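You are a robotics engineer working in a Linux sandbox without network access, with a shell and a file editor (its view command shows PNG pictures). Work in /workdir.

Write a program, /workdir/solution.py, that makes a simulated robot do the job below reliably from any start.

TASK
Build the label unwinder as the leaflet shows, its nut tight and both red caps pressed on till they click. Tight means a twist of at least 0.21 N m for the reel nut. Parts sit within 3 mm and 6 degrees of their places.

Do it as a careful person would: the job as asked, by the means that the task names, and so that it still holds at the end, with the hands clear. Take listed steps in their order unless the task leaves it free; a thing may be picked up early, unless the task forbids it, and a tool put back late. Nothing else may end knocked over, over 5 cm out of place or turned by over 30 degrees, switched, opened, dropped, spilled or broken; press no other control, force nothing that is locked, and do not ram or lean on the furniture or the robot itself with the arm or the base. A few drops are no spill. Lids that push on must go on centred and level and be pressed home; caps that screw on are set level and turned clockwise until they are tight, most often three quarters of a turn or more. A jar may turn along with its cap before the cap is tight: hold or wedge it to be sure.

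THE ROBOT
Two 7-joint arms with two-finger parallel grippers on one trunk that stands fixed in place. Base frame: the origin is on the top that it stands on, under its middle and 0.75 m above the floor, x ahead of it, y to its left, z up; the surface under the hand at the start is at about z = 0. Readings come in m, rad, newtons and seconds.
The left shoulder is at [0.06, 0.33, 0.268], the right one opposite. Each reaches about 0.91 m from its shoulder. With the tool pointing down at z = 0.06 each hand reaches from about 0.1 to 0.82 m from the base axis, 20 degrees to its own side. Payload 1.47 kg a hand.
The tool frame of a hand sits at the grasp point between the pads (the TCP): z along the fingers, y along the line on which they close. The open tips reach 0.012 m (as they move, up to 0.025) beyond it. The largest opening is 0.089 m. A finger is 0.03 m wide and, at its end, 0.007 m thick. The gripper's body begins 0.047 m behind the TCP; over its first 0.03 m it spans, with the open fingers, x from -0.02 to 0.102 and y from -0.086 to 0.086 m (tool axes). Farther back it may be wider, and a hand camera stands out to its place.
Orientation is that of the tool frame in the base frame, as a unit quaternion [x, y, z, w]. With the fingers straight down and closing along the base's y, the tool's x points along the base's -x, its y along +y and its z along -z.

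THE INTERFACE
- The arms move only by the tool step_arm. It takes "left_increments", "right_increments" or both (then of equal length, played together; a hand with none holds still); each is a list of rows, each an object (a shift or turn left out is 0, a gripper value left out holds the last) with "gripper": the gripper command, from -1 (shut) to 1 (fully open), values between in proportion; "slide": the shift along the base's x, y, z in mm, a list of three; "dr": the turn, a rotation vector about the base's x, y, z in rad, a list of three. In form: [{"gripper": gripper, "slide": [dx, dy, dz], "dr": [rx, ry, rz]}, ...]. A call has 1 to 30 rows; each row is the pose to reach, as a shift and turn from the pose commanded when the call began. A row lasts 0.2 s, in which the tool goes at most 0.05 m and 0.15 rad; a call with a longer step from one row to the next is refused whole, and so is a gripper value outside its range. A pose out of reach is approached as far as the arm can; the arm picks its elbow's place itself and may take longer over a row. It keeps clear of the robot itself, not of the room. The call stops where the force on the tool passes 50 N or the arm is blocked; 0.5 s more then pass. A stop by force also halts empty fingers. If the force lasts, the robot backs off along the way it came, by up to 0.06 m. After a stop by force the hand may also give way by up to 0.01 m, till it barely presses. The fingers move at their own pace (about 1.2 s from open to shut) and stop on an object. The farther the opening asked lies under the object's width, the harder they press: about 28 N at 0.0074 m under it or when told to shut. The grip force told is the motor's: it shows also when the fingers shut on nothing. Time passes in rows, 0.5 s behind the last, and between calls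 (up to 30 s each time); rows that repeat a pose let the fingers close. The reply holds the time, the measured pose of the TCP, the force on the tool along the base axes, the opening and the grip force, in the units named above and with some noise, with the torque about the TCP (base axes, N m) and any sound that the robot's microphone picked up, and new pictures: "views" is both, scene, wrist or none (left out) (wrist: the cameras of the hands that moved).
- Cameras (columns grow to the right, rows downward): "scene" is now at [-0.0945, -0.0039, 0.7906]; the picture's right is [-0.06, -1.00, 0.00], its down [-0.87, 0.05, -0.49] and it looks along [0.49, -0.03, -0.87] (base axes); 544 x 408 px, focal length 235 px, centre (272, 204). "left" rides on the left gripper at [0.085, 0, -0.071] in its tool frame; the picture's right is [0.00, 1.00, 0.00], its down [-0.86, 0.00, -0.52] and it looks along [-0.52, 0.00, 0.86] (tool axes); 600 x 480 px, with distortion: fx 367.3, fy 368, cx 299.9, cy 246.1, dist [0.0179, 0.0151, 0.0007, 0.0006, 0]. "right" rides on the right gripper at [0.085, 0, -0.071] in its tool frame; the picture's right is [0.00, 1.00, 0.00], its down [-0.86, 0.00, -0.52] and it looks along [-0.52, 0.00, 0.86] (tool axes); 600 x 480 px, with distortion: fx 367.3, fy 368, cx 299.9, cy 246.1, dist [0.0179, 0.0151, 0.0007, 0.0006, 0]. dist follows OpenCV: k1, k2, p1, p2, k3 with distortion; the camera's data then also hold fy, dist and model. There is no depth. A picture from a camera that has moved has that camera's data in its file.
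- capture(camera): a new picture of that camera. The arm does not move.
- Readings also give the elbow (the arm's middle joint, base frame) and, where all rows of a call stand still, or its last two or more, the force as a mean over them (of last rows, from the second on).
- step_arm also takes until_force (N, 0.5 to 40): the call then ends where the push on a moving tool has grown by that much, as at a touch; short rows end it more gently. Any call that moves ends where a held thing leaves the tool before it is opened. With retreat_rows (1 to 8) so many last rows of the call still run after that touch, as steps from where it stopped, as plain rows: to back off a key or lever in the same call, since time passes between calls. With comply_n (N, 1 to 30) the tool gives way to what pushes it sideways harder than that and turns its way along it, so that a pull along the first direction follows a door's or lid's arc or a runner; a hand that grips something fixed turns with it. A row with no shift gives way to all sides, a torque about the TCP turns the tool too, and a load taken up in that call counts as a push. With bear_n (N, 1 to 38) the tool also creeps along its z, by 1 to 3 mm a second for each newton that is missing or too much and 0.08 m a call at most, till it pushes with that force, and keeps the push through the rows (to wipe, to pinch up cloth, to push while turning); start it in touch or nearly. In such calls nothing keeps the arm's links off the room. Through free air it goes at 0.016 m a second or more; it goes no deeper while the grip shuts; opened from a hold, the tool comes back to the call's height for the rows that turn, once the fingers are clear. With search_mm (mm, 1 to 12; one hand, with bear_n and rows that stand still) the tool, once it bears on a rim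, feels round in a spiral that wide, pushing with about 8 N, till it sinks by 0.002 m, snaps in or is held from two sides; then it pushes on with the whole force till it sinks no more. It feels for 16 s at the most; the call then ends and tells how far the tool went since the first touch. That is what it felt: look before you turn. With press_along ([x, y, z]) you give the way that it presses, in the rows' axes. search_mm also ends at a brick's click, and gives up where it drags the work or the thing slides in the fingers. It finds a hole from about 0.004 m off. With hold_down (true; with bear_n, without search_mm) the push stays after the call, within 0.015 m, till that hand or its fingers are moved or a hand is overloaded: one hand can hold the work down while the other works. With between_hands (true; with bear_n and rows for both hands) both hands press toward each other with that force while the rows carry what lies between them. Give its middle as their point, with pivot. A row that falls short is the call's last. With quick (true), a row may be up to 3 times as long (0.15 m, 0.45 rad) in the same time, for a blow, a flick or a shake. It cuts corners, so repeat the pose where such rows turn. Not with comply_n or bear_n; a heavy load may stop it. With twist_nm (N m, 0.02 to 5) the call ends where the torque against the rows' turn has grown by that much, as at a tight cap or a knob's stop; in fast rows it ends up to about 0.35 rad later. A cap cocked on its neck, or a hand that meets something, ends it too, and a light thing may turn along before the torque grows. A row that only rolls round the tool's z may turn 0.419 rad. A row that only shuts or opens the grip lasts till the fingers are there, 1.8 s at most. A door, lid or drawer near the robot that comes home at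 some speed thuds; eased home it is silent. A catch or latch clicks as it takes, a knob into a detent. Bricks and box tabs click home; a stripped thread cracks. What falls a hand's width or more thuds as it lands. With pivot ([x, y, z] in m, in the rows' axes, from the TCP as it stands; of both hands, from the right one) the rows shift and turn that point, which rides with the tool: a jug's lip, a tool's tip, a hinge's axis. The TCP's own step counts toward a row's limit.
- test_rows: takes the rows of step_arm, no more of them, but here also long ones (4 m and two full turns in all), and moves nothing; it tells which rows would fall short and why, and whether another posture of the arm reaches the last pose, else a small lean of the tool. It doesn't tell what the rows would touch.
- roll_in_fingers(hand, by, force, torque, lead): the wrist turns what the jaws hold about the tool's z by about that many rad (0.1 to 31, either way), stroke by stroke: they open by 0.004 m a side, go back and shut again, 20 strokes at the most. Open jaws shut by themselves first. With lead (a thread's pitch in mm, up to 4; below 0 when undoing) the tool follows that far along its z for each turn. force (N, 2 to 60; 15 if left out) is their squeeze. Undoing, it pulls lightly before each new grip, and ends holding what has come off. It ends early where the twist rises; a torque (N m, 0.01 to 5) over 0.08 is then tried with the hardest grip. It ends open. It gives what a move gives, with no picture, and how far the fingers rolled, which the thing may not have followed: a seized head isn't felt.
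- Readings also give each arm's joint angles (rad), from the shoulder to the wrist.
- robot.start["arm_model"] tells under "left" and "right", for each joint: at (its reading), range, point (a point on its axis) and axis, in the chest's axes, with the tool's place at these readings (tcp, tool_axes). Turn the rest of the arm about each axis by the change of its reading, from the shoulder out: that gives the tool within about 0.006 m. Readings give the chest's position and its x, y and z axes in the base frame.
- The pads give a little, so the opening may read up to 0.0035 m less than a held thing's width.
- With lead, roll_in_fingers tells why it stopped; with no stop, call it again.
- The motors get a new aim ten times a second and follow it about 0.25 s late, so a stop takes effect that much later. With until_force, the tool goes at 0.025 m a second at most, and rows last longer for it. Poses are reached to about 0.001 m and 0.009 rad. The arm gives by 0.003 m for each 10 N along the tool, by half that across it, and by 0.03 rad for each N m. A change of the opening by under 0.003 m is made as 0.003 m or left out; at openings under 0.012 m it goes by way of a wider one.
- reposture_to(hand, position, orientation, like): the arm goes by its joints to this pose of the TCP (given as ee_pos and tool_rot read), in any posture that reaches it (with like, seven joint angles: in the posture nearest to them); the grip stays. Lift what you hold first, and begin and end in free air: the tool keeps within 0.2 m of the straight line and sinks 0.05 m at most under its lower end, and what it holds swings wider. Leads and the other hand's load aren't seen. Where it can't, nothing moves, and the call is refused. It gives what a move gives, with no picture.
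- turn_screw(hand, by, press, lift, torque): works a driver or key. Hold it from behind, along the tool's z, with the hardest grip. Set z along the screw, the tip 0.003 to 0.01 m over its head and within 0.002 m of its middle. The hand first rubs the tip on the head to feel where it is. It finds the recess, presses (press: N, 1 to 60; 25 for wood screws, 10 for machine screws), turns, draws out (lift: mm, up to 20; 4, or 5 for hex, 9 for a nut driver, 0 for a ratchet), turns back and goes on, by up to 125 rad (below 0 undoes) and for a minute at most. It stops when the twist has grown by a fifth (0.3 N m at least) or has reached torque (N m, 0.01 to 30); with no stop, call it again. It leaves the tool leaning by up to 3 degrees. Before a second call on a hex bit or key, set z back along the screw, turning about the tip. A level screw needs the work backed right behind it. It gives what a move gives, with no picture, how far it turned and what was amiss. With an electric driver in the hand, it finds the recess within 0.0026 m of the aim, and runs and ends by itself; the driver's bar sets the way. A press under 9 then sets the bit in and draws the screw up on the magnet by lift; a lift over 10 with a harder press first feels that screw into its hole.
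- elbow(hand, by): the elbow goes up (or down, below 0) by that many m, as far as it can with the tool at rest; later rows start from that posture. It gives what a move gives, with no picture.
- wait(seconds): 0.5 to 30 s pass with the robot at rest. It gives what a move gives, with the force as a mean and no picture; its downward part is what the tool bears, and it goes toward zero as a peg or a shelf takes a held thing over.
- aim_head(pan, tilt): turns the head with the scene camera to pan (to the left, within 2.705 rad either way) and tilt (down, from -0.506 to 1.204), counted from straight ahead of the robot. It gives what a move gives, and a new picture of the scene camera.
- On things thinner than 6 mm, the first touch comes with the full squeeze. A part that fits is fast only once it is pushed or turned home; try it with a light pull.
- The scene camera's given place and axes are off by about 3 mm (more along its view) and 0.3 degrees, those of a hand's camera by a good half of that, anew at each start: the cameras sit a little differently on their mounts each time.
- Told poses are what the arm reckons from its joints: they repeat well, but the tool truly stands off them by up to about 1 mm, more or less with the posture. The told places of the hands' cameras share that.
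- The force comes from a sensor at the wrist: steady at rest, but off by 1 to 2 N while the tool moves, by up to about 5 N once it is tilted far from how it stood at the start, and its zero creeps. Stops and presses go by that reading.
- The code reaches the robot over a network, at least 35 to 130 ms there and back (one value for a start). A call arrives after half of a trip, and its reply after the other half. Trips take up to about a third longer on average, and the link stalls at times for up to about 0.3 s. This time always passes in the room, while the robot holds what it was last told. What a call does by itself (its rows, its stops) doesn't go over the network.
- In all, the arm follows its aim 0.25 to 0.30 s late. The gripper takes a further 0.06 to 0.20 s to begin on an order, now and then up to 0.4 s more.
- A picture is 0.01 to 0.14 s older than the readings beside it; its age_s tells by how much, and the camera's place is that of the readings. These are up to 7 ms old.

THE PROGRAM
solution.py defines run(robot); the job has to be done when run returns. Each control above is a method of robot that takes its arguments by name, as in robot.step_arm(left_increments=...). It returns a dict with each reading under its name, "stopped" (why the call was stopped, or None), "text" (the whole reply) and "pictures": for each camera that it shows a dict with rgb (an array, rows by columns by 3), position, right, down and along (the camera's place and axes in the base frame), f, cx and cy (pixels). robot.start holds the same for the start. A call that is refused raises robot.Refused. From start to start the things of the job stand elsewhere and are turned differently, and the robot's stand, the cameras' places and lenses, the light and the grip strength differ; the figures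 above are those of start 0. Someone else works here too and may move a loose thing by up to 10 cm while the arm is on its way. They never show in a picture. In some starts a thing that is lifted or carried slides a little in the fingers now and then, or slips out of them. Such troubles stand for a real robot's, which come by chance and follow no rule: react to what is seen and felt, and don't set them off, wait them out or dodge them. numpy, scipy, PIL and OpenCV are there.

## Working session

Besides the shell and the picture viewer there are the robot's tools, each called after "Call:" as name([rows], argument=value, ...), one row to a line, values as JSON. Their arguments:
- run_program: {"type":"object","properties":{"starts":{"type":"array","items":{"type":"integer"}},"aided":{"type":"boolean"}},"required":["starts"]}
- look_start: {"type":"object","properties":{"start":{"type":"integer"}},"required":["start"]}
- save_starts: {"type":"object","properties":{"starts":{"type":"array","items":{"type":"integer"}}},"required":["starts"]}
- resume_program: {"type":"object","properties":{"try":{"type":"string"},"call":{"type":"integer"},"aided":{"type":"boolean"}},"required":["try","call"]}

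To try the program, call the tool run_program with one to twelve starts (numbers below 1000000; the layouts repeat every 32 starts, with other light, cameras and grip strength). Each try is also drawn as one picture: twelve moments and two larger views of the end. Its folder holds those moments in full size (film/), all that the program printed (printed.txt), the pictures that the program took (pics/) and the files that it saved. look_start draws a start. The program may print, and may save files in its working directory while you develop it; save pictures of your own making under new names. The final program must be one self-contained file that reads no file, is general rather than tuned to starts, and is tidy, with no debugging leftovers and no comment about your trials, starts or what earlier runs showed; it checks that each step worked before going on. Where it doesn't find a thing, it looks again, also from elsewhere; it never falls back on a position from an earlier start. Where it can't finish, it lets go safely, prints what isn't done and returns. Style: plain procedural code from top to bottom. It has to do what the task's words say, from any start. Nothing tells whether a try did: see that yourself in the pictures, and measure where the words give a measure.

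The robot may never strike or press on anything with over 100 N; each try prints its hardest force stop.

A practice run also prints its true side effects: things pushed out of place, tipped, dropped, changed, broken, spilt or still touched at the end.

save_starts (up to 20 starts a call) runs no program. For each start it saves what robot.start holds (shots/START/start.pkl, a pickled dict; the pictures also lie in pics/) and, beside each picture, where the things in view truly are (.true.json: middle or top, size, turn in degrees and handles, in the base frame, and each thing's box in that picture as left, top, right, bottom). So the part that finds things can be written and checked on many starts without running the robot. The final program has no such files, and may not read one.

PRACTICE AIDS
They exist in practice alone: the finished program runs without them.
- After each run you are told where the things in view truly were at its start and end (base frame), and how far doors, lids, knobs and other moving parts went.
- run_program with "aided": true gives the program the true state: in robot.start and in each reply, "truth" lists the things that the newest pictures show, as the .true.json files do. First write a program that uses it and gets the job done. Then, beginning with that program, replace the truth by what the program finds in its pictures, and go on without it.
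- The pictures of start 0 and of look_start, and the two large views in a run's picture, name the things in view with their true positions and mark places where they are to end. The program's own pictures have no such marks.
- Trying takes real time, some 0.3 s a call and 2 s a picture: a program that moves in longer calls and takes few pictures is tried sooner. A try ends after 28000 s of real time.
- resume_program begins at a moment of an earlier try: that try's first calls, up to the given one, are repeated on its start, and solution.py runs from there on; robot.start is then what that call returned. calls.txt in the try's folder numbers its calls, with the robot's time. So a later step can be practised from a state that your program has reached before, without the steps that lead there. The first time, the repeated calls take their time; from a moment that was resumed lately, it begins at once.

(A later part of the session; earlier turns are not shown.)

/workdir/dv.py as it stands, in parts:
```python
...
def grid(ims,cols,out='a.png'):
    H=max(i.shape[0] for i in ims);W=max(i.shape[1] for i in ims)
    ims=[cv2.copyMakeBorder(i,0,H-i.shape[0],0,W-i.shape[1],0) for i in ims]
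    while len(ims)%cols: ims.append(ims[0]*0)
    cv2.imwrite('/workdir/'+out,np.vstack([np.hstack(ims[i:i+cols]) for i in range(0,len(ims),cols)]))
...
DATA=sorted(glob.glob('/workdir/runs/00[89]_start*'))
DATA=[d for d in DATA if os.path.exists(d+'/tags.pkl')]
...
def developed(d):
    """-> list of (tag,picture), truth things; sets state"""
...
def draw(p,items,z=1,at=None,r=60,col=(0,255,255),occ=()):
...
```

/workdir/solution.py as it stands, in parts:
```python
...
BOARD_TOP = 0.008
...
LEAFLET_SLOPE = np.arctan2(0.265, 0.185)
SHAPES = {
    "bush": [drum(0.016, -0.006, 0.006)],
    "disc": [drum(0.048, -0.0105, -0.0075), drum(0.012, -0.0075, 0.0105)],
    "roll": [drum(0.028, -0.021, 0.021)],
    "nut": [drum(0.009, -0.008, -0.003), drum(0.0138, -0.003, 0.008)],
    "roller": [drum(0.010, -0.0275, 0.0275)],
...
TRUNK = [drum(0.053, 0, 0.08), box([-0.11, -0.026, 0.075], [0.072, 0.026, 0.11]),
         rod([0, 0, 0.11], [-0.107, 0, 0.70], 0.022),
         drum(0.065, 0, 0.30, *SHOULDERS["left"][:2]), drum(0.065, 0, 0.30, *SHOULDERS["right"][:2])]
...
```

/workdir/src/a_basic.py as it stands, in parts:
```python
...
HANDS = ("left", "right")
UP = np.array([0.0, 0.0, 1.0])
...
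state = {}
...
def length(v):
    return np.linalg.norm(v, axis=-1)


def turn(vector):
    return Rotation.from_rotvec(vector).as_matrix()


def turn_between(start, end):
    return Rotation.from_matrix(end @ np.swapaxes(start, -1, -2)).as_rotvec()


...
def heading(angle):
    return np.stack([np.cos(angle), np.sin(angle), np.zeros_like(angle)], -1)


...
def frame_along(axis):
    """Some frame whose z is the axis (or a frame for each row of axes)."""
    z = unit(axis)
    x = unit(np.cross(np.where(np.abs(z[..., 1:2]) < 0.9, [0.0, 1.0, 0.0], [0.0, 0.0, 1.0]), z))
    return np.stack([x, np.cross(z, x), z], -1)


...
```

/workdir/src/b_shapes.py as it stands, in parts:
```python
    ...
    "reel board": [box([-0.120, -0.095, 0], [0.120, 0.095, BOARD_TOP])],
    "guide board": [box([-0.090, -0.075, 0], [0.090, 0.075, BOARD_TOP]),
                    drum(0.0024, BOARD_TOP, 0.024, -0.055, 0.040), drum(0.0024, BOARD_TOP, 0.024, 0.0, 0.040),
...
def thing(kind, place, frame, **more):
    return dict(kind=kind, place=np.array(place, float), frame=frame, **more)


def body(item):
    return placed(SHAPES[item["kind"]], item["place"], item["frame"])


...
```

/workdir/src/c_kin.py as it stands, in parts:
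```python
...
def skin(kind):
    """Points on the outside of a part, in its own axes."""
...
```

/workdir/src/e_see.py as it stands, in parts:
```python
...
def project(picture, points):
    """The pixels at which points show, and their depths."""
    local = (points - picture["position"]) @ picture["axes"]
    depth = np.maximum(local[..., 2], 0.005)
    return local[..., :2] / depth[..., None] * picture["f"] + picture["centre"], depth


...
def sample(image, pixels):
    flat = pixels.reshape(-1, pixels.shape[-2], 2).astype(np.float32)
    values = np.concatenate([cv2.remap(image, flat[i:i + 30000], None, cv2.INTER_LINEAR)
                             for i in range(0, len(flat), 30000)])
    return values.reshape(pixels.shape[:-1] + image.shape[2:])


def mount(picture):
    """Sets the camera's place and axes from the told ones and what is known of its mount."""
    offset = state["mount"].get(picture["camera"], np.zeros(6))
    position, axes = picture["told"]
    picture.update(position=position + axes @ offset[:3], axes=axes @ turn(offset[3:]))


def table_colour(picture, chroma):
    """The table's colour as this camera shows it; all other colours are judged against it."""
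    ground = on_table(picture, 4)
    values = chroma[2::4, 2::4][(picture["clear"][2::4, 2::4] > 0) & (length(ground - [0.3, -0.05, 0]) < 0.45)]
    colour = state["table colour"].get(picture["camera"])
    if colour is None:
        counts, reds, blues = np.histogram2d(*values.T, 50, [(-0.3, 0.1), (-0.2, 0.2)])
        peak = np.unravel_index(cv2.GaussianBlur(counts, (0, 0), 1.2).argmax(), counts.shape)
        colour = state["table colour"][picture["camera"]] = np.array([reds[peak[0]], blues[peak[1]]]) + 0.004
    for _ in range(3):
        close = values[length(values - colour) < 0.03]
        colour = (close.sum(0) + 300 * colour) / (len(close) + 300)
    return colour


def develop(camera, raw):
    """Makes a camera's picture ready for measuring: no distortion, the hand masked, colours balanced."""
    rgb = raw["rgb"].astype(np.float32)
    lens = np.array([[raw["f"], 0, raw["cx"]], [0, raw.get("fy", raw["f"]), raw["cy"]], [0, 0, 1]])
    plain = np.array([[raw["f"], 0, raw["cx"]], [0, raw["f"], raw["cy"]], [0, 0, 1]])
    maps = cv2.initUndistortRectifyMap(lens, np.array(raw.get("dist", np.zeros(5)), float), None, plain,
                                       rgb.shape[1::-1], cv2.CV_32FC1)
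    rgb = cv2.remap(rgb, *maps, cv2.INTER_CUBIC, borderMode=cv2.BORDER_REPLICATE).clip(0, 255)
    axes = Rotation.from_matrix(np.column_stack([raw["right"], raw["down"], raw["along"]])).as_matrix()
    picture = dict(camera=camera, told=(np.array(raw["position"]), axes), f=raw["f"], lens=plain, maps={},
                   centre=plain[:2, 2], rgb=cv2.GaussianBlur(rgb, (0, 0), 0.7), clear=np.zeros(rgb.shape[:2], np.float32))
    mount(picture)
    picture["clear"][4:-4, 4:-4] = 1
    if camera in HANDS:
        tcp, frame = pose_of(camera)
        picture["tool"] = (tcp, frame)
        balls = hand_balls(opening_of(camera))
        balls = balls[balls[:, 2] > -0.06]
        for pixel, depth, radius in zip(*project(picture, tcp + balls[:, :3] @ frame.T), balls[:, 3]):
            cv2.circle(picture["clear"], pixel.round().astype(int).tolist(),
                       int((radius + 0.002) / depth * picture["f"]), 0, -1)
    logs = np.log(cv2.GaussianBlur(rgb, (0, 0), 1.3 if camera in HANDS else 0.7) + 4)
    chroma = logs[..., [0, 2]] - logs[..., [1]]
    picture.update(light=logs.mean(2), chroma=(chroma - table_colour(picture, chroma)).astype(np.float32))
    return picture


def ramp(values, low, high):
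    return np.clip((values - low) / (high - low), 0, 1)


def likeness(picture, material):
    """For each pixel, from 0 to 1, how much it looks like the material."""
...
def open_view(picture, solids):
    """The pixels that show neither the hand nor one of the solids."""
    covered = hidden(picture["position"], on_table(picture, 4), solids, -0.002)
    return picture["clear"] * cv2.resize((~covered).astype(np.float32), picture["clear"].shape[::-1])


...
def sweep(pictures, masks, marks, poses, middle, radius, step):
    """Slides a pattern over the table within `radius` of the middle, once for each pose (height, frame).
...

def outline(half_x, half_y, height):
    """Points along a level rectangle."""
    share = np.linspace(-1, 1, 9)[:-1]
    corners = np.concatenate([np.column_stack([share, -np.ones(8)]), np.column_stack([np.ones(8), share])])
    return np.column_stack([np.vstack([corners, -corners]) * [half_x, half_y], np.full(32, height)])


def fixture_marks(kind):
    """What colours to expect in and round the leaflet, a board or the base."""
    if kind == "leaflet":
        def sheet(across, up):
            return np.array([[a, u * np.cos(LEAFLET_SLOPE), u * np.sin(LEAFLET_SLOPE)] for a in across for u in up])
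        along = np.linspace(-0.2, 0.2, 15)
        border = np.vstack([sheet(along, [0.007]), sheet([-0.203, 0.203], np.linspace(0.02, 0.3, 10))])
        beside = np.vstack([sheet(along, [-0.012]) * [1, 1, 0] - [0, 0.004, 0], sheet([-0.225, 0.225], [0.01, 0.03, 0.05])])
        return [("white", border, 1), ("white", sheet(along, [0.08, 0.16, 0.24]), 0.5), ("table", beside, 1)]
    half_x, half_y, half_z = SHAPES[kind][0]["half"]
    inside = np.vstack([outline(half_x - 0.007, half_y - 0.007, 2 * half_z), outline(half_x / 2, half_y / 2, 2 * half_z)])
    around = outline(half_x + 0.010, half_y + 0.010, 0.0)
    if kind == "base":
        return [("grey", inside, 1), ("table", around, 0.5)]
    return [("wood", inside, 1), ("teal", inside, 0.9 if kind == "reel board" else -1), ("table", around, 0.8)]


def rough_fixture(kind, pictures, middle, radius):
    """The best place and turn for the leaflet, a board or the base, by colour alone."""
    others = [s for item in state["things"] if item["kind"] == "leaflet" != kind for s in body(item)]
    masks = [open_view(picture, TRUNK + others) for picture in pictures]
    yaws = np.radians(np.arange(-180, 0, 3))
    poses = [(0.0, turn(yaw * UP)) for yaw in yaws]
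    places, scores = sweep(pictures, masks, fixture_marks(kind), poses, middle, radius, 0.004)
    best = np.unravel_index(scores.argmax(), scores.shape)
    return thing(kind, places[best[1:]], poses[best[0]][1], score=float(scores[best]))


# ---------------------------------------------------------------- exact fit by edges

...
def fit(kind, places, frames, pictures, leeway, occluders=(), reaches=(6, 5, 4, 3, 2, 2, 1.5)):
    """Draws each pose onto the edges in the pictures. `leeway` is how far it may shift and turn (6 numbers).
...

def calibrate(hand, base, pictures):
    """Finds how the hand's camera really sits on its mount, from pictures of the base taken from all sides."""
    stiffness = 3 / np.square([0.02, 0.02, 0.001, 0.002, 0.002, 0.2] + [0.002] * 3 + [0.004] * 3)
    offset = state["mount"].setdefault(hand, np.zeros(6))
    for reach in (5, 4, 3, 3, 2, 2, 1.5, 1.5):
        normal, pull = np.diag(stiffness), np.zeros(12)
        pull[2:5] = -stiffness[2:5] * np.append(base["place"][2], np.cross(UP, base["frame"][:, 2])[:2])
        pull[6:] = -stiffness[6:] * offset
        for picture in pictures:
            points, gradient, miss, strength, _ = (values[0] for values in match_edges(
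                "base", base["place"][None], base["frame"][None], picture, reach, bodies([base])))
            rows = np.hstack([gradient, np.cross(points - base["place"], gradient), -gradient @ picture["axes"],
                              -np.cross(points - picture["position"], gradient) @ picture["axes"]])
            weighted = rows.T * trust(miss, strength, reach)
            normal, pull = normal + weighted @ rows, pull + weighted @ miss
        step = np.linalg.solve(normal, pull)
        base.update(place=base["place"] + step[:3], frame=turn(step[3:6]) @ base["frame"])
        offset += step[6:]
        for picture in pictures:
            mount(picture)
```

```bash
cd /workdir && python3 - <<'E'
s=open('src/e_see.py').read()
def rep(a,b):
    global s
    assert a in s,a
    s=s.replace(a,b)
rep(s[s.index('def mount(picture)'):s.index('def table_colour')],'''def mount(picture):
    """Sets the camera's place from the told one and what is known of its mount."""
    picture["position"] = picture["told"] + picture["axes"] @ state["mount"].get(picture["camera"], np.zeros(3))


''')
rep('told=(np.array(raw["position"]), axes), f=raw["f"], lens=plain, maps={},','told=np.array(raw["position"]), axes=axes, f=raw["f"], lens=plain, maps={},')
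s=s[:s.index('def calibrate(')].rstrip()+'\n'
a=s.index('def outline('); b=s.index('# ---------------------------------------------------------------- exact fit')
s=s[:a]+s[b:]
open('src/e_see.py','w').write(s)
E
cat > src/f_find.py <<'E'


# ---------------------------------------------------------------- finding the fixtures

BOARDS = ("reel board", "guide board")


def outline(half_x, half_y, height):
    """Points along a level rectangle."""
    share = np.linspace(-1, 1, 9)[:-1]
    corners = np.concatenate([np.column_stack([share, -np.ones(8)]), np.column_stack([np.ones(8), share])])
    return np.column_stack([np.vstack([corners, -corners]) * [half_x, half_y], np.full(32, height)])


def fixture_marks(kind):
    """What colours to expect in and round the leaflet, a board or the base."""
    if kind == "leaflet":
        def sheet(across, up):
            return np.array([[a, u * np.cos(LEAFLET_SLOPE), u * np.sin(LEAFLET_SLOPE)] for a in across for u in up])
        along = np.linspace(-0.2, 0.2, 15)
        border = np.vstack([sheet(along, [0.007]), sheet([-0.203, 0.203], np.linspace(0.02, 0.3, 10))])
        beside = np.vstack([sheet(along, [0]) - [0, 0.011, 0], sheet([-0.225, 0.225], [0.01, 0.03, 0.05])])
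        return [("white", border, 1), ("white", sheet(along, [0.08, 0.16, 0.24]), 0.5), ("table", beside, 1)]
    half_x, half_y, half_z = SHAPES[kind][0]["half"]
    top = SHAPES[kind][0]["centre"][2] + half_z
    inside = np.vstack([outline(half_x - 0.007, half_y - 0.007, top), outline(half_x / 2, half_y / 2, top)])
    around = outline(half_x + 0.010, half_y + 0.010, 0.0)
    if kind == "base":
        return [("grey", inside, 1), ("table", around, 0.5)]
    return [("wood", inside, 1), ("teal", inside, 1.2 if kind == "reel board" else -1),
            ("table", inside, -1), ("table", around, 0.6)]


def rough_fixture(kind, pictures, middle, radius, covers):
    """The best place and turn for the leaflet, a board or the base, by colour alone."""
    masks = [open_view(picture, covers) for picture in pictures]
    poses = [(0.0, turn(yaw * UP)) for yaw in np.radians(np.arange(-180 if kind == "leaflet" else 0, 180, 3))]
    places, scores = sweep(pictures, masks, fixture_marks(kind), poses, middle, radius, 0.004)
    best = np.unravel_index(scores.argmax(), scores.shape)
    return thing(kind, places[best[1:]], poses[best[0]][1], support=float(scores[best]))


def settle(item, pictures, leeway, spread, turns=(0,), occluders=()):
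    """Fits a thing from several starts round its supposed pose, and gives it with the pose that suits best."""
    shifts = spread * np.vstack([np.zeros(3), np.eye(3), -np.eye(3), 1.4 * heading((np.arange(4) + 0.5) * np.pi / 2)])
    shifts = shifts[np.all(np.abs(shifts) <= 2 * np.array(leeway[:3]), 1)]
    starts = [(item["place"] + offset, item["frame"] @ turn(angle * UP)) for offset in shifts for angle in turns]
    places, frames, support = fit(item["kind"], *zip(*starts), pictures, leeway, occluders)
    best = support.argmax()
    places, frames, support = fit(item["kind"], places[best], frames[best], pictures, leeway, occluders, (2, 1.5, 1.5))
    return dict(item, place=places[0], frame=frames[0], support=float(support[0]))


def exact_fixture(item, pictures, covers):
    """Refines a roughly known fixture, whichever way round it lies."""
    turns = (0, np.pi) if item["kind"] in ("base", "reel board") else np.arange(4) * np.pi / 2
    return settle(item, pictures, [0.02, 0.02, 0.004, 0.004, 0.004, 0.1], 0.004, turns, covers)


def calibrate(hand, pictures, sightings):
    """Finds how far the hand's camera sits off its told place, from where the base shows from several sides."""
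    rows = [np.hstack([np.eye(3)[:, :2], -picture["axes"]]) for picture in pictures] + [0.1 * np.eye(5)[2:]]
    seen = [item["place"] - picture["position"] + picture["told"] for item, picture in zip(sightings, pictures)]
    solution = np.linalg.lstsq(np.vstack(rows), np.concatenate(seen + [np.zeros(3)]), rcond=None)[0]
    state["mount"][hand] = solution[2:]
    for picture in pictures:
        mount(picture)
    return np.append(solution[:2], 0)


# ---------------------------------------------------------------- finding the parts

MATERIALS = dict(bush="brass", disc="teal", roll="white", nut="black", roller="white", cap="red")


def depth_below(kind, frames):
    """How far a part reaches below its middle when it is turned so."""
    return -(frames[..., 2, :] @ skin(kind).T).min(-1)


def rest_poses(kind):
    """Ways in which a part may stand, lean or lie on the table or a board: rows of height and frame."""
    rings = [(0, 1), (22, 8), (46, 10), (70, 14), (90, 16)]
    if kind in ("nut", "cap"):
        rings += [(120, 10), (150, 6), (180, 1)]
    axes = [np.sin(tilt) * heading(yaw) + np.cos(tilt) * UP for degrees, count in rings
            for tilt in [np.radians(degrees)] for yaw in np.arange(count) * 2 * np.pi / count]
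    return [(depth_below(kind, frame) + floor, frame) for frame in frame_along(axes) for floor in (0, BOARD_TOP)]


def part_marks(kind):
    """Points within the part, which show its colour, and points round it, which don't."""
    solid = max(SHAPES[kind], key=lambda solid: solid["half"][0])
    radius, _, half = solid["half"]
    ring = heading(np.arange(10) * np.pi / 5)
    levels = np.linspace(-1, 1, 2 + int(half / 0.008)) * max(half - 0.002, 0)
    inside = np.vstack([solid["centre"] + (radius - 0.002) * ring + level * UP for level in levels])
    around = np.vstack([solid["centre"] + (radius + 0.008) * ring + level * UP for level in levels[[0, -1]]])
    return [(MATERIALS[kind], inside, 1), (MATERIALS[kind], around, -0.7)]


def colour_match(kind, places, frames, pictures, masks):
    """How well the part's colour fills each pose in the pictures, from 0 to 1."""
    material, inside, _ = part_marks(kind)[0]
    total, weight = 0, 1
    for picture, mask in zip(pictures, masks):
        pixels = project(picture, places[:, None] + inside @ np.swapaxes(frames, 1, 2))[0]
        total = total + sample(likeness(picture, material) * mask, pixels).sum(1)
        weight = weight + sample(mask, pixels).sum(1)
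    return total / weight


def find_part(kind, pictures, middle, radius, covers):
    """The likeliest pose of such a part within `radius` of the middle, with its support from 0 to 1."""
    masks = [open_view(picture, covers) for picture in pictures]
    poses = rest_poses(kind)
    places, scores = sweep(pictures, masks, part_marks(kind), poses, middle, radius, 0.003)
    places, scores = places.reshape(-1, 3), scores.reshape(len(poses), -1)
    best, starts = scores.max(0), []
    while len(starts) < 60 and best.max() > 0.4 * scores.max() > 0:
        apart = length(places - places[best.argmax()])
        near = np.flatnonzero(apart < 0.012)
        order = np.argsort(-scores[:, near].max(1))[:10 if starts else 34]
        for index in np.union1d(order, [0, 1]):
            height, frame = poses[index]
            starts.append((places[near[scores[index, near].argmax()]] + height * UP, frame))
        best[apart < 0.02] = 0
    if not starts:
        return thing(kind, middle, np.eye(3), support=0.0)
    places, frames, support = fit(kind, *zip(*starts), pictures, [0.01, 0.01, 0.004, 0.5, 0.5, 0.5], covers)
    lowest = places[:, 2] - depth_below(kind, frames)
    support *= 0.4 + 0.6 * ramp(colour_match(kind, places, frames, pictures, masks), 0.1, 0.7)
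    support *= ramp(lowest, -0.008, -0.003) * (0.95 + 0.05 * frames[:, 2, 2])
    index = support.argmax()
    return thing(kind, places[index], frames[index], support=float(support[index]))
E
cat > cache.py <<'E'
from dv import *
def scene_fixtures(sc):
    out=[]
    for k in('leaflet','base','reel board','guide board'):
        out.append(rough_fixture(k,[sc],np.array([.35,-.02,0]),.42,TRUNK+[s for t in out for s in body(t)]))
    return out
def prepared(d,verbose=False):
    D,th=developed(d); F=scene_fixtures(D[0][1]); b=F[1]; cov=TRUNK+body(F[0]); o=[]
    for h in HANDS:
        Q=[p for t,p in D if t[0]=='base' and p['camera']==h]
        if not Q: continue
        r=rough_fixture('base',Q,b['place'],.03,cov)
        S=[exact_fixture(r,[p],cov) for p in Q]
        pl=calibrate(h,Q,S); F[1]=dict(S[0],place=pl)
        tb=[t for t in th if t['kind']=='base'][0]
        o.append(f"{h[0]} {[round(s['support'],2) for s in S]} {((pl-tb['place'])*1000).round(1)[:2]} {[round(float(np.degrees(turn_between(tb['frame'],s['frame'])[2])),1) for s in S]} m{(state['mount'][h]*1000).round(1)}")
    for t,p in D: mount(p)
    if verbose: print(d[-7:],*o)
    return D,th,F
def views_of(D,it): return [p for t,p in D if t[0]==it['kind'] and length((t[1]-it['place'])[:2])<.004]
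def tilt(it): return float(np.degrees(np.arccos(np.clip(it['frame'][2,2],-1,1))))
E
cat > t4.py <<'E'
from cache import *
import time
for d in DATA:
    t0=time.time(); D,th,F=prepared(d,True); o=[]
    for it in F:
        tr=[t for t in th if t['kind']==it['kind']]
        if not tr or it['kind']=='base': continue
        e=lambda it:f"{it['support']:.2f} {length(it['place']-tr[0]['place'])*1000:.0f}mm {np.degrees(turn_between(tr[0]['frame'],it['frame'])[2]):.0f}d"
        s=e(it)
        if it['kind'] in BOARDS:
            P=[p for t,p in D if t[0]==it['kind']]; cov=TRUNK+body(F[0])+body(F[1])
            r=rough_fixture(it['kind'],P,it['place'],.04,cov); s+=' > '+e(r)+' > '+e(exact_fixture(r,P,cov))
        o.append(it['kind'][:4]+' '+s)
    print('     ',' | '.join(o),round(time.time()-t0,1))
E
python3 t4.py
```

```text
_start0 l [0.79, 0.76, 0.74] [-0.6 -1.1] [0.1, 0.2, 0.1] m[-0.8  3.   0.6] r [0.8, 0.79, 0.8] [1.  0.2] [0.3, 0.3, 0.3] m[-0.3  0.7 -0.1]
      leaf 2.40 12mm 0d | reel 1.23 3mm 179d > 1.51 1mm 179d > 0.68 2mm 0d | guid 1.26 4mm -178d > 1.45 4mm -178d > 0.60 2mm -0d 4.4
start26 r [0.79, 0.76, 0.78] [-0.9  0.2] [0.3, 0.1, 0.2] m[-0.3  1.1  1.5]Traceback (most recent call last):
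  File "/workdir/t4.py", line 12, in <module>
    r=rough_fixture(it['kind'],P,it['place'],.04,cov); s+=' > '+e(r)+' > '+e(exact_fixture(r,P,cov))
                                                                             ~~~~~~~~~~~~~^^^^^^^^^
  File "/workdir/src/f_find.py", line 57, in exact_fixture
    return settle(item, pictures, [0.02, 0.02, 0.004, 0.004, 0.004, 0.1], 0.004, turns, covers)
  File "/workdir/src/f_find.py", line 48, in settle
    places, frames, support = fit(item["kind"], *zip(*starts), pictures, leeway, occluders)
                              ~~~^^^^^^^^^^^^^^^^^^^^^^^^^^^^^^^^^^^^^^^^^^^^^^^^^^^^^^^^^^
  File "/workdir/src/e_see.py", line 248, in fit
    found, tried = np.transpose(support, (1, 2, 0))
                   ~~~~~~~~~~~~^^^^^^^^^^^^^^^^^^^^
    return _wrapfunc(a, 'transpose', axes)
    return _wrapit(obj, method, *args, **kwds)
    result = getattr(arr, method)(*args, **kwds)
ValueError: axes don't match array
```

```bash
cd /workdir && sed -i "s/        if it\['kind'\] in BOARDS:/        if it['kind'] in BOARDS and any(t[0]==it['kind'] for t,p in D):/" t4.py && python3 t4.py
```

```text
_start0 l [0.79, 0.76, 0.74] [-0.6 -1.1] [0.1, 0.2, 0.1] m[-0.8  3.   0.6] r [0.8, 0.79, 0.8] [1.  0.2] [0.3, 0.3, 0.3] m[-0.3  0.7 -0.1]
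      leaf 2.40 12mm 0d | reel 1.23 3mm 179d > 1.51 1mm 179d > 0.68 2mm 0d | guid 1.26 4mm -178d > 1.45 4mm -178d > 0.60 2mm -0d 4.2
start26 r [0.79, 0.76, 0.78] [-0.9  0.2] [0.3, 0.1, 0.2] m[-0.3  1.1  1.5]
      leaf 2.34 3mm -1d | reel 1.35 3mm 180d | guid 1.20 8mm 179d > 1.51 3mm 179d > 0.60 1mm 0d 3.1
start48 l [0.8, 0.77, 0.78] [-0.2  0.7] [0.3, 0.4, 0.4] m[-0.1 -0.  -2.3] r [0.81, 0.78, 0.72] [-1.4 -0.6] [0.5, 0.5, 0.5] m[-0.6 -2.2 -0.3]
      leaf 2.36 3mm -1d | reel 1.34 3mm 180d > 1.41 3mm 180d > 0.72 2mm 180d | guid 1.21 3mm 180d > 1.38 4mm 180d > 0.63 2mm -0d 4.0
start68 l [0.84, 0.78, 0.79] [ 0.3 -0.3] [-0.4, -0.4, -0.4] m[-0.5  0.6 -2.1] r [0.76, 0.82, 0.78] [0.3 0. ] [-0.3, -0.4, -0.3] m[-1.2  0.2  0.2]
      leaf 2.41 9mm -1d | reel 1.07 6mm 177d > 1.39 4mm 180d > 0.66 1mm 0d | guid 1.24 1mm 179d > 1.44 1mm 179d > 0.60 2mm -0d 4.2
start69 r [0.83, 0.75, 0.78] [-0.4 -0.1] [-0.3, -0.4, -0.4] m[-0.4  0.6 -1.2]
      leaf 2.41 9mm 0d | reel 1.26 6mm -178d > 1.46 3mm -178d > 0.74 1mm 0d | guid 1.20 6mm -177d > 1.46 3mm -177d > 0.57 2mm 0d 3.3
start75 r [0.75, 0.77, 0.71] [0.8 0.1] [-0.3, -0.1, -0.1] m[2.4 1.  3.7]
      leaf 2.34 9mm -1d | reel 1.37 4mm 180d > 1.52 2mm 180d > 0.78 2mm 0d | guid 1.20 6mm -178d > 1.41 1mm -178d > 0.54 2mm -0d 3.2
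start76 r [0.73, 0.84, 0.75] [ 1.1 -0.1] [-0.7, -0.7, -0.7] m[ 0.   2.4 -0.5]
      leaf 2.31 9mm -2d | reel 1.18 10mm 180d > 1.47 4mm 180d > 0.83 3mm -180d | guid 1.24 8mm -179d > 1.51 3mm -179d > 0.58 1mm -0d 3.3
start84 r [0.74, 0.71, 0.74] [0.3 0.1] [-0.5, -0.5, -0.4] m[ 2.1  2.2 -1.6]
      leaf 2.42 4mm -1d | reel 1.17 7mm 179d > 1.46 3mm 179d > 0.68 2mm -180d | guid 1.24 6mm 180d > 1.44 2mm 180d > 0.56 0mm 0d 3.2
start85 r [0.8, 0.79, 0.81] [-0.2  0.3] [-0.6, -0.6, -0.6] m[ 1.9 -0.9  1.2]
      leaf 2.40 8mm -1d | reel 1.13 5mm 180d > 1.40 1mm 180d > 0.60 2mm 180d | guid 1.21 5mm -177d > 1.45 1mm 177d > 0.54 2mm -1d 3.2
start86 l [0.78, 0.75, 0.79] [ 0.7 -0.3] [0.2, 0.1, 0.1] m[1.8 2.5 1.3] r [0.78, 0.72, 0.7] [0.4 0.2] [0.5, 0.5, 0.5] m[ 0.4 -0.6 -0.1]
      leaf 2.23 7mm 0d | reel 1.26 5mm 180d > 1.51 1mm 180d > 0.82 2mm -0d | guid 1.24 5mm -179d > 1.47 1mm -179d > 0.52 1mm 0d 4.1
start89 r [0.84, 0.74, 0.8] [-0.1  1. ] [-0.2, -0.2, -0.2] m[ 1.1 -0.5  1. ]
      leaf 2.35 14mm -2d | reel 1.20 13mm 179d > 1.45 1mm 179d > 0.70 2mm 180d | guid 1.19 13mm 178d > 1.45 3mm -179d > 0.56 1mm -0d 3.3
start92 r [0.8, 0.78, 0.8] [-0.   0.3] [0.1, 0.1, 0.2] m[-0.9  2.8  2.9]
      leaf 2.33 11mm -2d | reel 1.10 5mm -178d > 1.52 3mm 179d > 0.78 1mm -180d | guid 1.20 16mm 180d > 1.48 4mm 180d > 0.61 1mm 0d 3.1
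start95 r [0.83, 0.77, 0.81] [-1.   0.2] [0.0, 0.0, 0.1] m[-0.1  4.2 -1.4]
      leaf 2.41 10mm -1d | reel 1.12 4mm 179d > 1.38 2mm 179d > 0.70 2mm -180d | guid 1.23 9mm -178d > 1.50 3mm -178d > 0.57 0mm 0d 3.2
```

```bash
cd /workdir && cat > t5.py <<'E'
from cache import *
import time
N=dict(roll=1,disc=2,bush=1,roller=2,cap=2,nut=1)
def rep(it,th):
    tr=[t for t in th if t['kind']==it['kind']]
    if not tr: return f"{it['support']:.2f}/?"
    t=min(tr,key=lambda t:length(t['place']-it['place'])); e=length(t['place']-it['place'])*1000; dt=tilt(it)-t['tilt']
    if it['kind'] in('roller','bush','roll'): dt=min(tilt(it),180-tilt(it))-min(t['tilt'],180-t['tilt'])
    return f"{it['support']:.2f}/{e:.0f}mm/{t['tilt']}{dt:+.0f}"+('!' if e>3 or abs(dt)>6 else '')
sel=[int(a) for a in sys.argv[1:]] or range(13)
for i in sel:
    d=DATA[i]; D,th,F=prepared(d); t0=time.time(); found=[]; o=[]
    for b in F[2:]:
        P=[p for t,p in D if t[0]==b['kind']]
        if not P: continue
        for k in (('disc','roll','bush') if b['kind']=='reel board' else ('cap','roller','nut')):
            s=[]
            for n in range(N[k]+1):
                cov=TRUNK+[x for t in F[:2]+found for x in body(t)]
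                it=find_part(k,P,b['place'],.19,cov)
                if n==N[k]: s.append(f"({it['support']:.2f})"); break
                s.append(rep(it,th)); found.append(it)
            o.append(k+' '+' '.join(s))
    print(d[-7:],' | '.join(o),round(time.time()-t0)); o=[]; t0=time.time()
    for t in th:
        if t['kind'] in N:
            P=views_of(D,t)
            if len(P)<2: continue
            cov=TRUNK+[x for u in F[:2]+found if length(u['place']-t['place'])>.015 for x in body(u)]
            o.append(t['kind']+' '+rep(find_part(t['kind'],P,t['place']+[.004,-.003,0],.02,cov),th))
    print('    close',' '.join(o),round(time.time()-t0),flush=True)
E
(python3 t5.py 0 1 2 3 4 5 6 > o1.txt 2>&1 &) ; python3 t5.py 7 8 9 10 11 12 > o2.txt 2>&1; sleep 25; cat o1.txt o2.txt
```

```text
_start0 disc 0.83/1mm/0+0 0.81/2mm/0+0 (0.32) | roll 0.61/1mm/0+2 (0.35) | bush 0.83/2mm/22+1 (0.33) | cap 0.90/1mm/0+1 0.87/1mm/0+0 (0.36) | roller 0.81/1mm/0+0 0.75/2mm/90-4 (0.32) | nut 0.89/1mm/0+1 (0.41) 9
    close disc 0.66/1mm/0+0 disc 0.73/1mm/0+0 roll 0.76/1mm/0+0 bush 0.76/1mm/22+1 roller 0.70/1mm/0+0 roller 0.63/1mm/90-1 nut 0.73/1mm/0+1 cap 0.82/1mm/0+1 cap 0.75/2mm/0+0 5
start26 cap 0.83/1mm/0+1 0.77/1mm/87+6 (0.33) | roller 0.83/0mm/0+0 0.72/0mm/90-5 (0.27) | nut 0.47/341mm/47+26! (0.46) 4
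    close disc 0.73/1mm/0+0 disc 0.71/1mm/0+0 roll 0.70/2mm/0+0 bush 0.67/1mm/0+2 roller 0.66/1mm/0+0 roller 0.52/2mm/90-0 nut 0.39/2mm/47-25! cap 0.67/2mm/87+1 cap 0.60/2mm/0+1 4
start48 disc 0.83/2mm/0+0 0.74/2mm/0+0 (0.29) | roll 0.65/2mm/0+1 (0.31) | bush 0.86/1mm/0+1 (0.34) | cap 0.90/3mm/0+1 0.63/2mm/90-1 (0.36) | roller 0.86/2mm/0+0 0.77/2mm/0+1 (0.19) | nut 0.88/2mm/0+1 (0.30) 8
    close disc 0.79/1mm/0+0 disc 0.69/1mm/0+0 roll 0.74/2mm/0+1 bush 0.80/1mm/0+0 roller 0.78/2mm/0+0 roller 0.71/1mm/0+0 nut 0.85/1mm/0+1 cap 0.64/1mm/90-1 cap 0.87/2mm/0+1 5
start68 disc 0.83/1mm/0+0 0.81/0mm/0+0 (0.33) | roll 0.62/0mm/0+1 (0.32) | bush 0.84/0mm/24+0 (0.34) | cap 0.88/1mm/0+1 0.82/0mm/0+1 (0.35) | roller 0.81/0mm/0+0 0.80/1mm/0+0 (0.33) | nut 0.41/98mm/47+9! (0.40) 8
    close disc 0.78/1mm/0+0 disc 0.80/1mm/0+0 roll 0.74/0mm/0+1 bush 0.84/0mm/24+0 roller 0.79/1mm/0+0 roller 0.85/1mm/0+0 nut 0.71/0mm/47+1 cap 0.83/0mm/0+1 cap 0.88/1mm/0+0 5
start69 disc 0.83/1mm/0+0 0.81/1mm/0+0 (0.33) | roll 0.61/2mm/0+4 (0.34) | bush 0.86/0mm/0+1 (0.34) | cap 0.87/1mm/0+1 0.86/1mm/0+1 (0.35) | roller 0.76/0mm/0+0 0.74/0mm/0+0 (0.29) | nut 0.52/3mm/90-54! (0.33) 8
    close disc 0.67/1mm/0+0 disc 0.63/0mm/0+0 roll 0.57/0mm/0+0 bush 0.54/2mm/0+0 roller 0.57/1mm/0+1 roller 0.55/1mm/0+0 nut 0.47/1mm/90-10! cap 0.62/1mm/0+2 cap 0.60/1mm/0+2 4
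start75 disc 0.80/2mm/0+0 0.78/2mm/0+0 (0.31) | roll 0.68/2mm/14-1 (0.53) | bush 0.84/1mm/0+0 (0.34) | cap 0.89/1mm/0+1 0.77/1mm/0+1 (0.33) | roller 0.83/1mm/0+0 0.82/1mm/0+0 (0.28) | nut 0.72/1mm/32-0 (0.47) 8
    close disc 0.61/1mm/0+1 disc 0.63/1mm/0+1 roll 0.41/2mm/14+5 bush 0.54/1mm/0+5 roller 0.64/2mm/0+0 roller 0.65/0mm/0+0 nut 0.42/3mm/32-13! cap 0.60/0mm/0+1 cap 0.59/2mm/0+1 5
start76 disc 0.80/3mm/0+0! 0.80/3mm/0+0 (0.32) | roll 0.73/2mm/0+1 (0.15) | bush 0.85/2mm/0+1 (0.34) | cap 0.89/1mm/0+0 0.82/3mm/90+1! (0.36) | roller 0.74/1mm/90-0 0.42/11mm/90-25! (0.43) | nut 0.83/0mm/0+0 (0.28) 8
    close disc 0.74/2mm/0+0 disc 0.70/2mm/0+0 roll 0.71/2mm/0+1 bush 0.85/1mm/0+0 roller 0.79/1mm/90-0 roller 0.41/8mm/90-2! nut 0.87/0mm/0+1 cap 0.84/1mm/0+1 cap 0.61/1mm/90-1 5
start84 disc 0.76/0mm/0+0 0.73/1mm/0+0 (0.30) | roll 0.63/1mm/0+2 (0.23) | bush 0.79/1mm/0+1 (0.32) | cap 0.82/1mm/0+1 0.81/1mm/0+2 (0.33) | roller 0.72/1mm/0+0 0.64/1mm/80-3 (0.32) | nut 0.72/0mm/0+1 (0.48) 9
    close disc 0.68/0mm/0+0 disc 0.68/0mm/0+0 roll 0.68/1mm/0+1 bush 0.82/1mm/0+1 roller 0.58/2mm/0+3 roller 0.55/0mm/80+4 nut 0.80/1mm/0+1 cap 0.78/1mm/0+1 cap 0.80/1mm/0+0 5
start85 disc 0.81/1mm/0+0 0.80/1mm/0+0 (0.33) | roll 0.60/1mm/0+2 (0.57) | bush 0.81/2mm/23+0 (0.32) | cap 0.86/2mm/0+1 0.84/1mm/0+1 (0.34) | roller 0.81/1mm/0+0 0.80/1mm/0+0 (0.33) | nut 0.87/1mm/10+1 (0.36) 9
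    close disc 0.78/0mm/0+0 disc 0.78/1mm/0+0 roll 0.78/0mm/0+1 bush 0.74/1mm/23+0 roller 0.74/1mm/0+0 roller 0.75/1mm/0+0 nut 0.85/1mm/10+0 cap 0.83/1mm/0+0 cap 0.83/1mm/0+0 5
start86 disc 0.81/1mm/0+0 0.81/1mm/0+0 (0.33) | roll 0.61/1mm/0+2 (0.40) | bush 0.88/1mm/0+0 (0.35) | cap 0.86/1mm/0+2 0.72/1mm/0+8! (0.42) | roller 0.71/1mm/69-1 0.71/0mm/0+0 (0.31) | nut 0.81/1mm/0+1 (0.49) 8
    close disc 0.57/1mm/0+0 disc 0.57/1mm/0+1 roll 0.61/1mm/0+0 bush 0.64/1mm/0+1 roller 0.79/0mm/0+0 roller 0.36/8mm/69+18! nut 0.82/1mm/0+1 cap 0.82/1mm/0+0 cap 0.80/1mm/0+0 5
start89 disc 0.83/1mm/0+0 0.82/1mm/0+0 (0.33) | roll 0.63/1mm/0+1 (0.40) | bush 0.77/1mm/31+1 (0.31) | cap 0.87/0mm/0+2 0.60/3mm/88-5 (0.35) | roller 0.75/0mm/0+0 0.73/1mm/90-1 (0.35) | nut 0.87/1mm/0+0 (0.36) 8
    close disc 0.69/0mm/0+0 disc 0.63/1mm/0+0 roll 0.70/1mm/0+1 bush 0.51/1mm/31+4 roller 0.41/2mm/90-0 roller 0.57/0mm/0+0 nut 0.67/1mm/0+1 cap 0.53/1mm/88+7! cap 0.70/1mm/0+1 5
start92 disc 0.80/0mm/0+0 0.79/0mm/0+0 (0.32) | roll 0.60/1mm/0+2 (0.35) | bush 0.87/1mm/0+1 (0.35) | cap 0.79/2mm/90+1 0.71/1mm/0+1 (0.32) | roller 0.81/1mm/0+0 0.71/0mm/90-1 (0.33) | nut 0.90/1mm/0+1 (0.57) 8
    close disc 0.79/0mm/0+0 disc 0.77/0mm/0+0 roll 0.67/2mm/0+2 bush 0.84/1mm/0+0 roller 0.44/1mm/90-0 roller 0.82/1mm/0+0 nut 0.73/1mm/0+1 cap 0.79/1mm/0+1 cap 0.71/1mm/90-0 5
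start95 disc 0.84/1mm/8+0 0.77/1mm/0+0 (0.33) | roll 0.64/1mm/0+2 (0.36) | bush 0.84/1mm/0+0 (0.34) | cap 0.85/1mm/0+0 0.85/1mm/0+1 (0.34) | roller 0.80/1mm/0+0 0.64/1mm/90-0 (0.36) | nut 0.53/353mm/47+1! (0.79) 8
    close disc 0.82/1mm/8-0 disc 0.71/1mm/0+0 roll 0.83/0mm/0+1 bush 0.84/1mm/0+0 roller 0.74/1mm/0+0 roller 0.36/8mm/90-14! nut 0.51/1mm/47-4 cap 0.83/1mm/0+1 cap 0.81/1mm/0+0 5
```

```bash
cd /workdir && cat > t6.py <<'E'
from cache import *
ims=[]
for i,k in [(1,'nut'),(4,'nut'),(5,'nut'),(12,'nut'),(6,'roller'),(9,'roller'),(10,'roller'),(12,'roller')]:
    D,th,F=prepared(DATA[i]); t=[t for t in th if t['kind']==k and t['tilt']>5][-1]; P=views_of(D,t)
    cov=TRUNK+[x for u in F[:2] for x in body(u)]
    it=find_part(k,P,t['place']+[.004,-.003,0],.02,cov); print(DATA[i][-7:],k,round(it['support'],2),((it['place']-t['place'])*1000).round(1),t['tilt'],round(tilt(it)))
    for p in P:
        im=draw(p,[it],2.4 if k=='roller' else 4,t['place'],75 if k=='roller' else 45); ims.append(im)
        m=(likeness(p,MATERIALS[k])*255).astype('u1'); u=project(p,t['place'])[0]; r=150 if k=='roller' else 90
        im[:90,:90]=cv2.resize(cv2.getRectSubPix(m,(r,r),(float(u[0]),float(u[1]))),(90,90))[...,None]
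grid(ims,4)
E
python3 t6.py
```

```text
start26 nut 0.39 [-1.2  0.4 -1. ] 47 22
start69 nut 0.47 [0.9 0.3 0.3] 90 80
start75 nut 0.42 [-1.   0.2 -2.5] 32 19
start95 nut 0.51 [-0.4 -0.6  0.2] 47 43
start76 roller 0.41 [4.8 2.9 5.1] 90 88
start86 roller 0.36 [-3.3  2.2 -7.1] 69 87
start89 roller 0.41 [-1.5 -0.2  1.3] 90 90
start95 roller 0.36 [ 2.3 -0.6  7.7] 90 76
```

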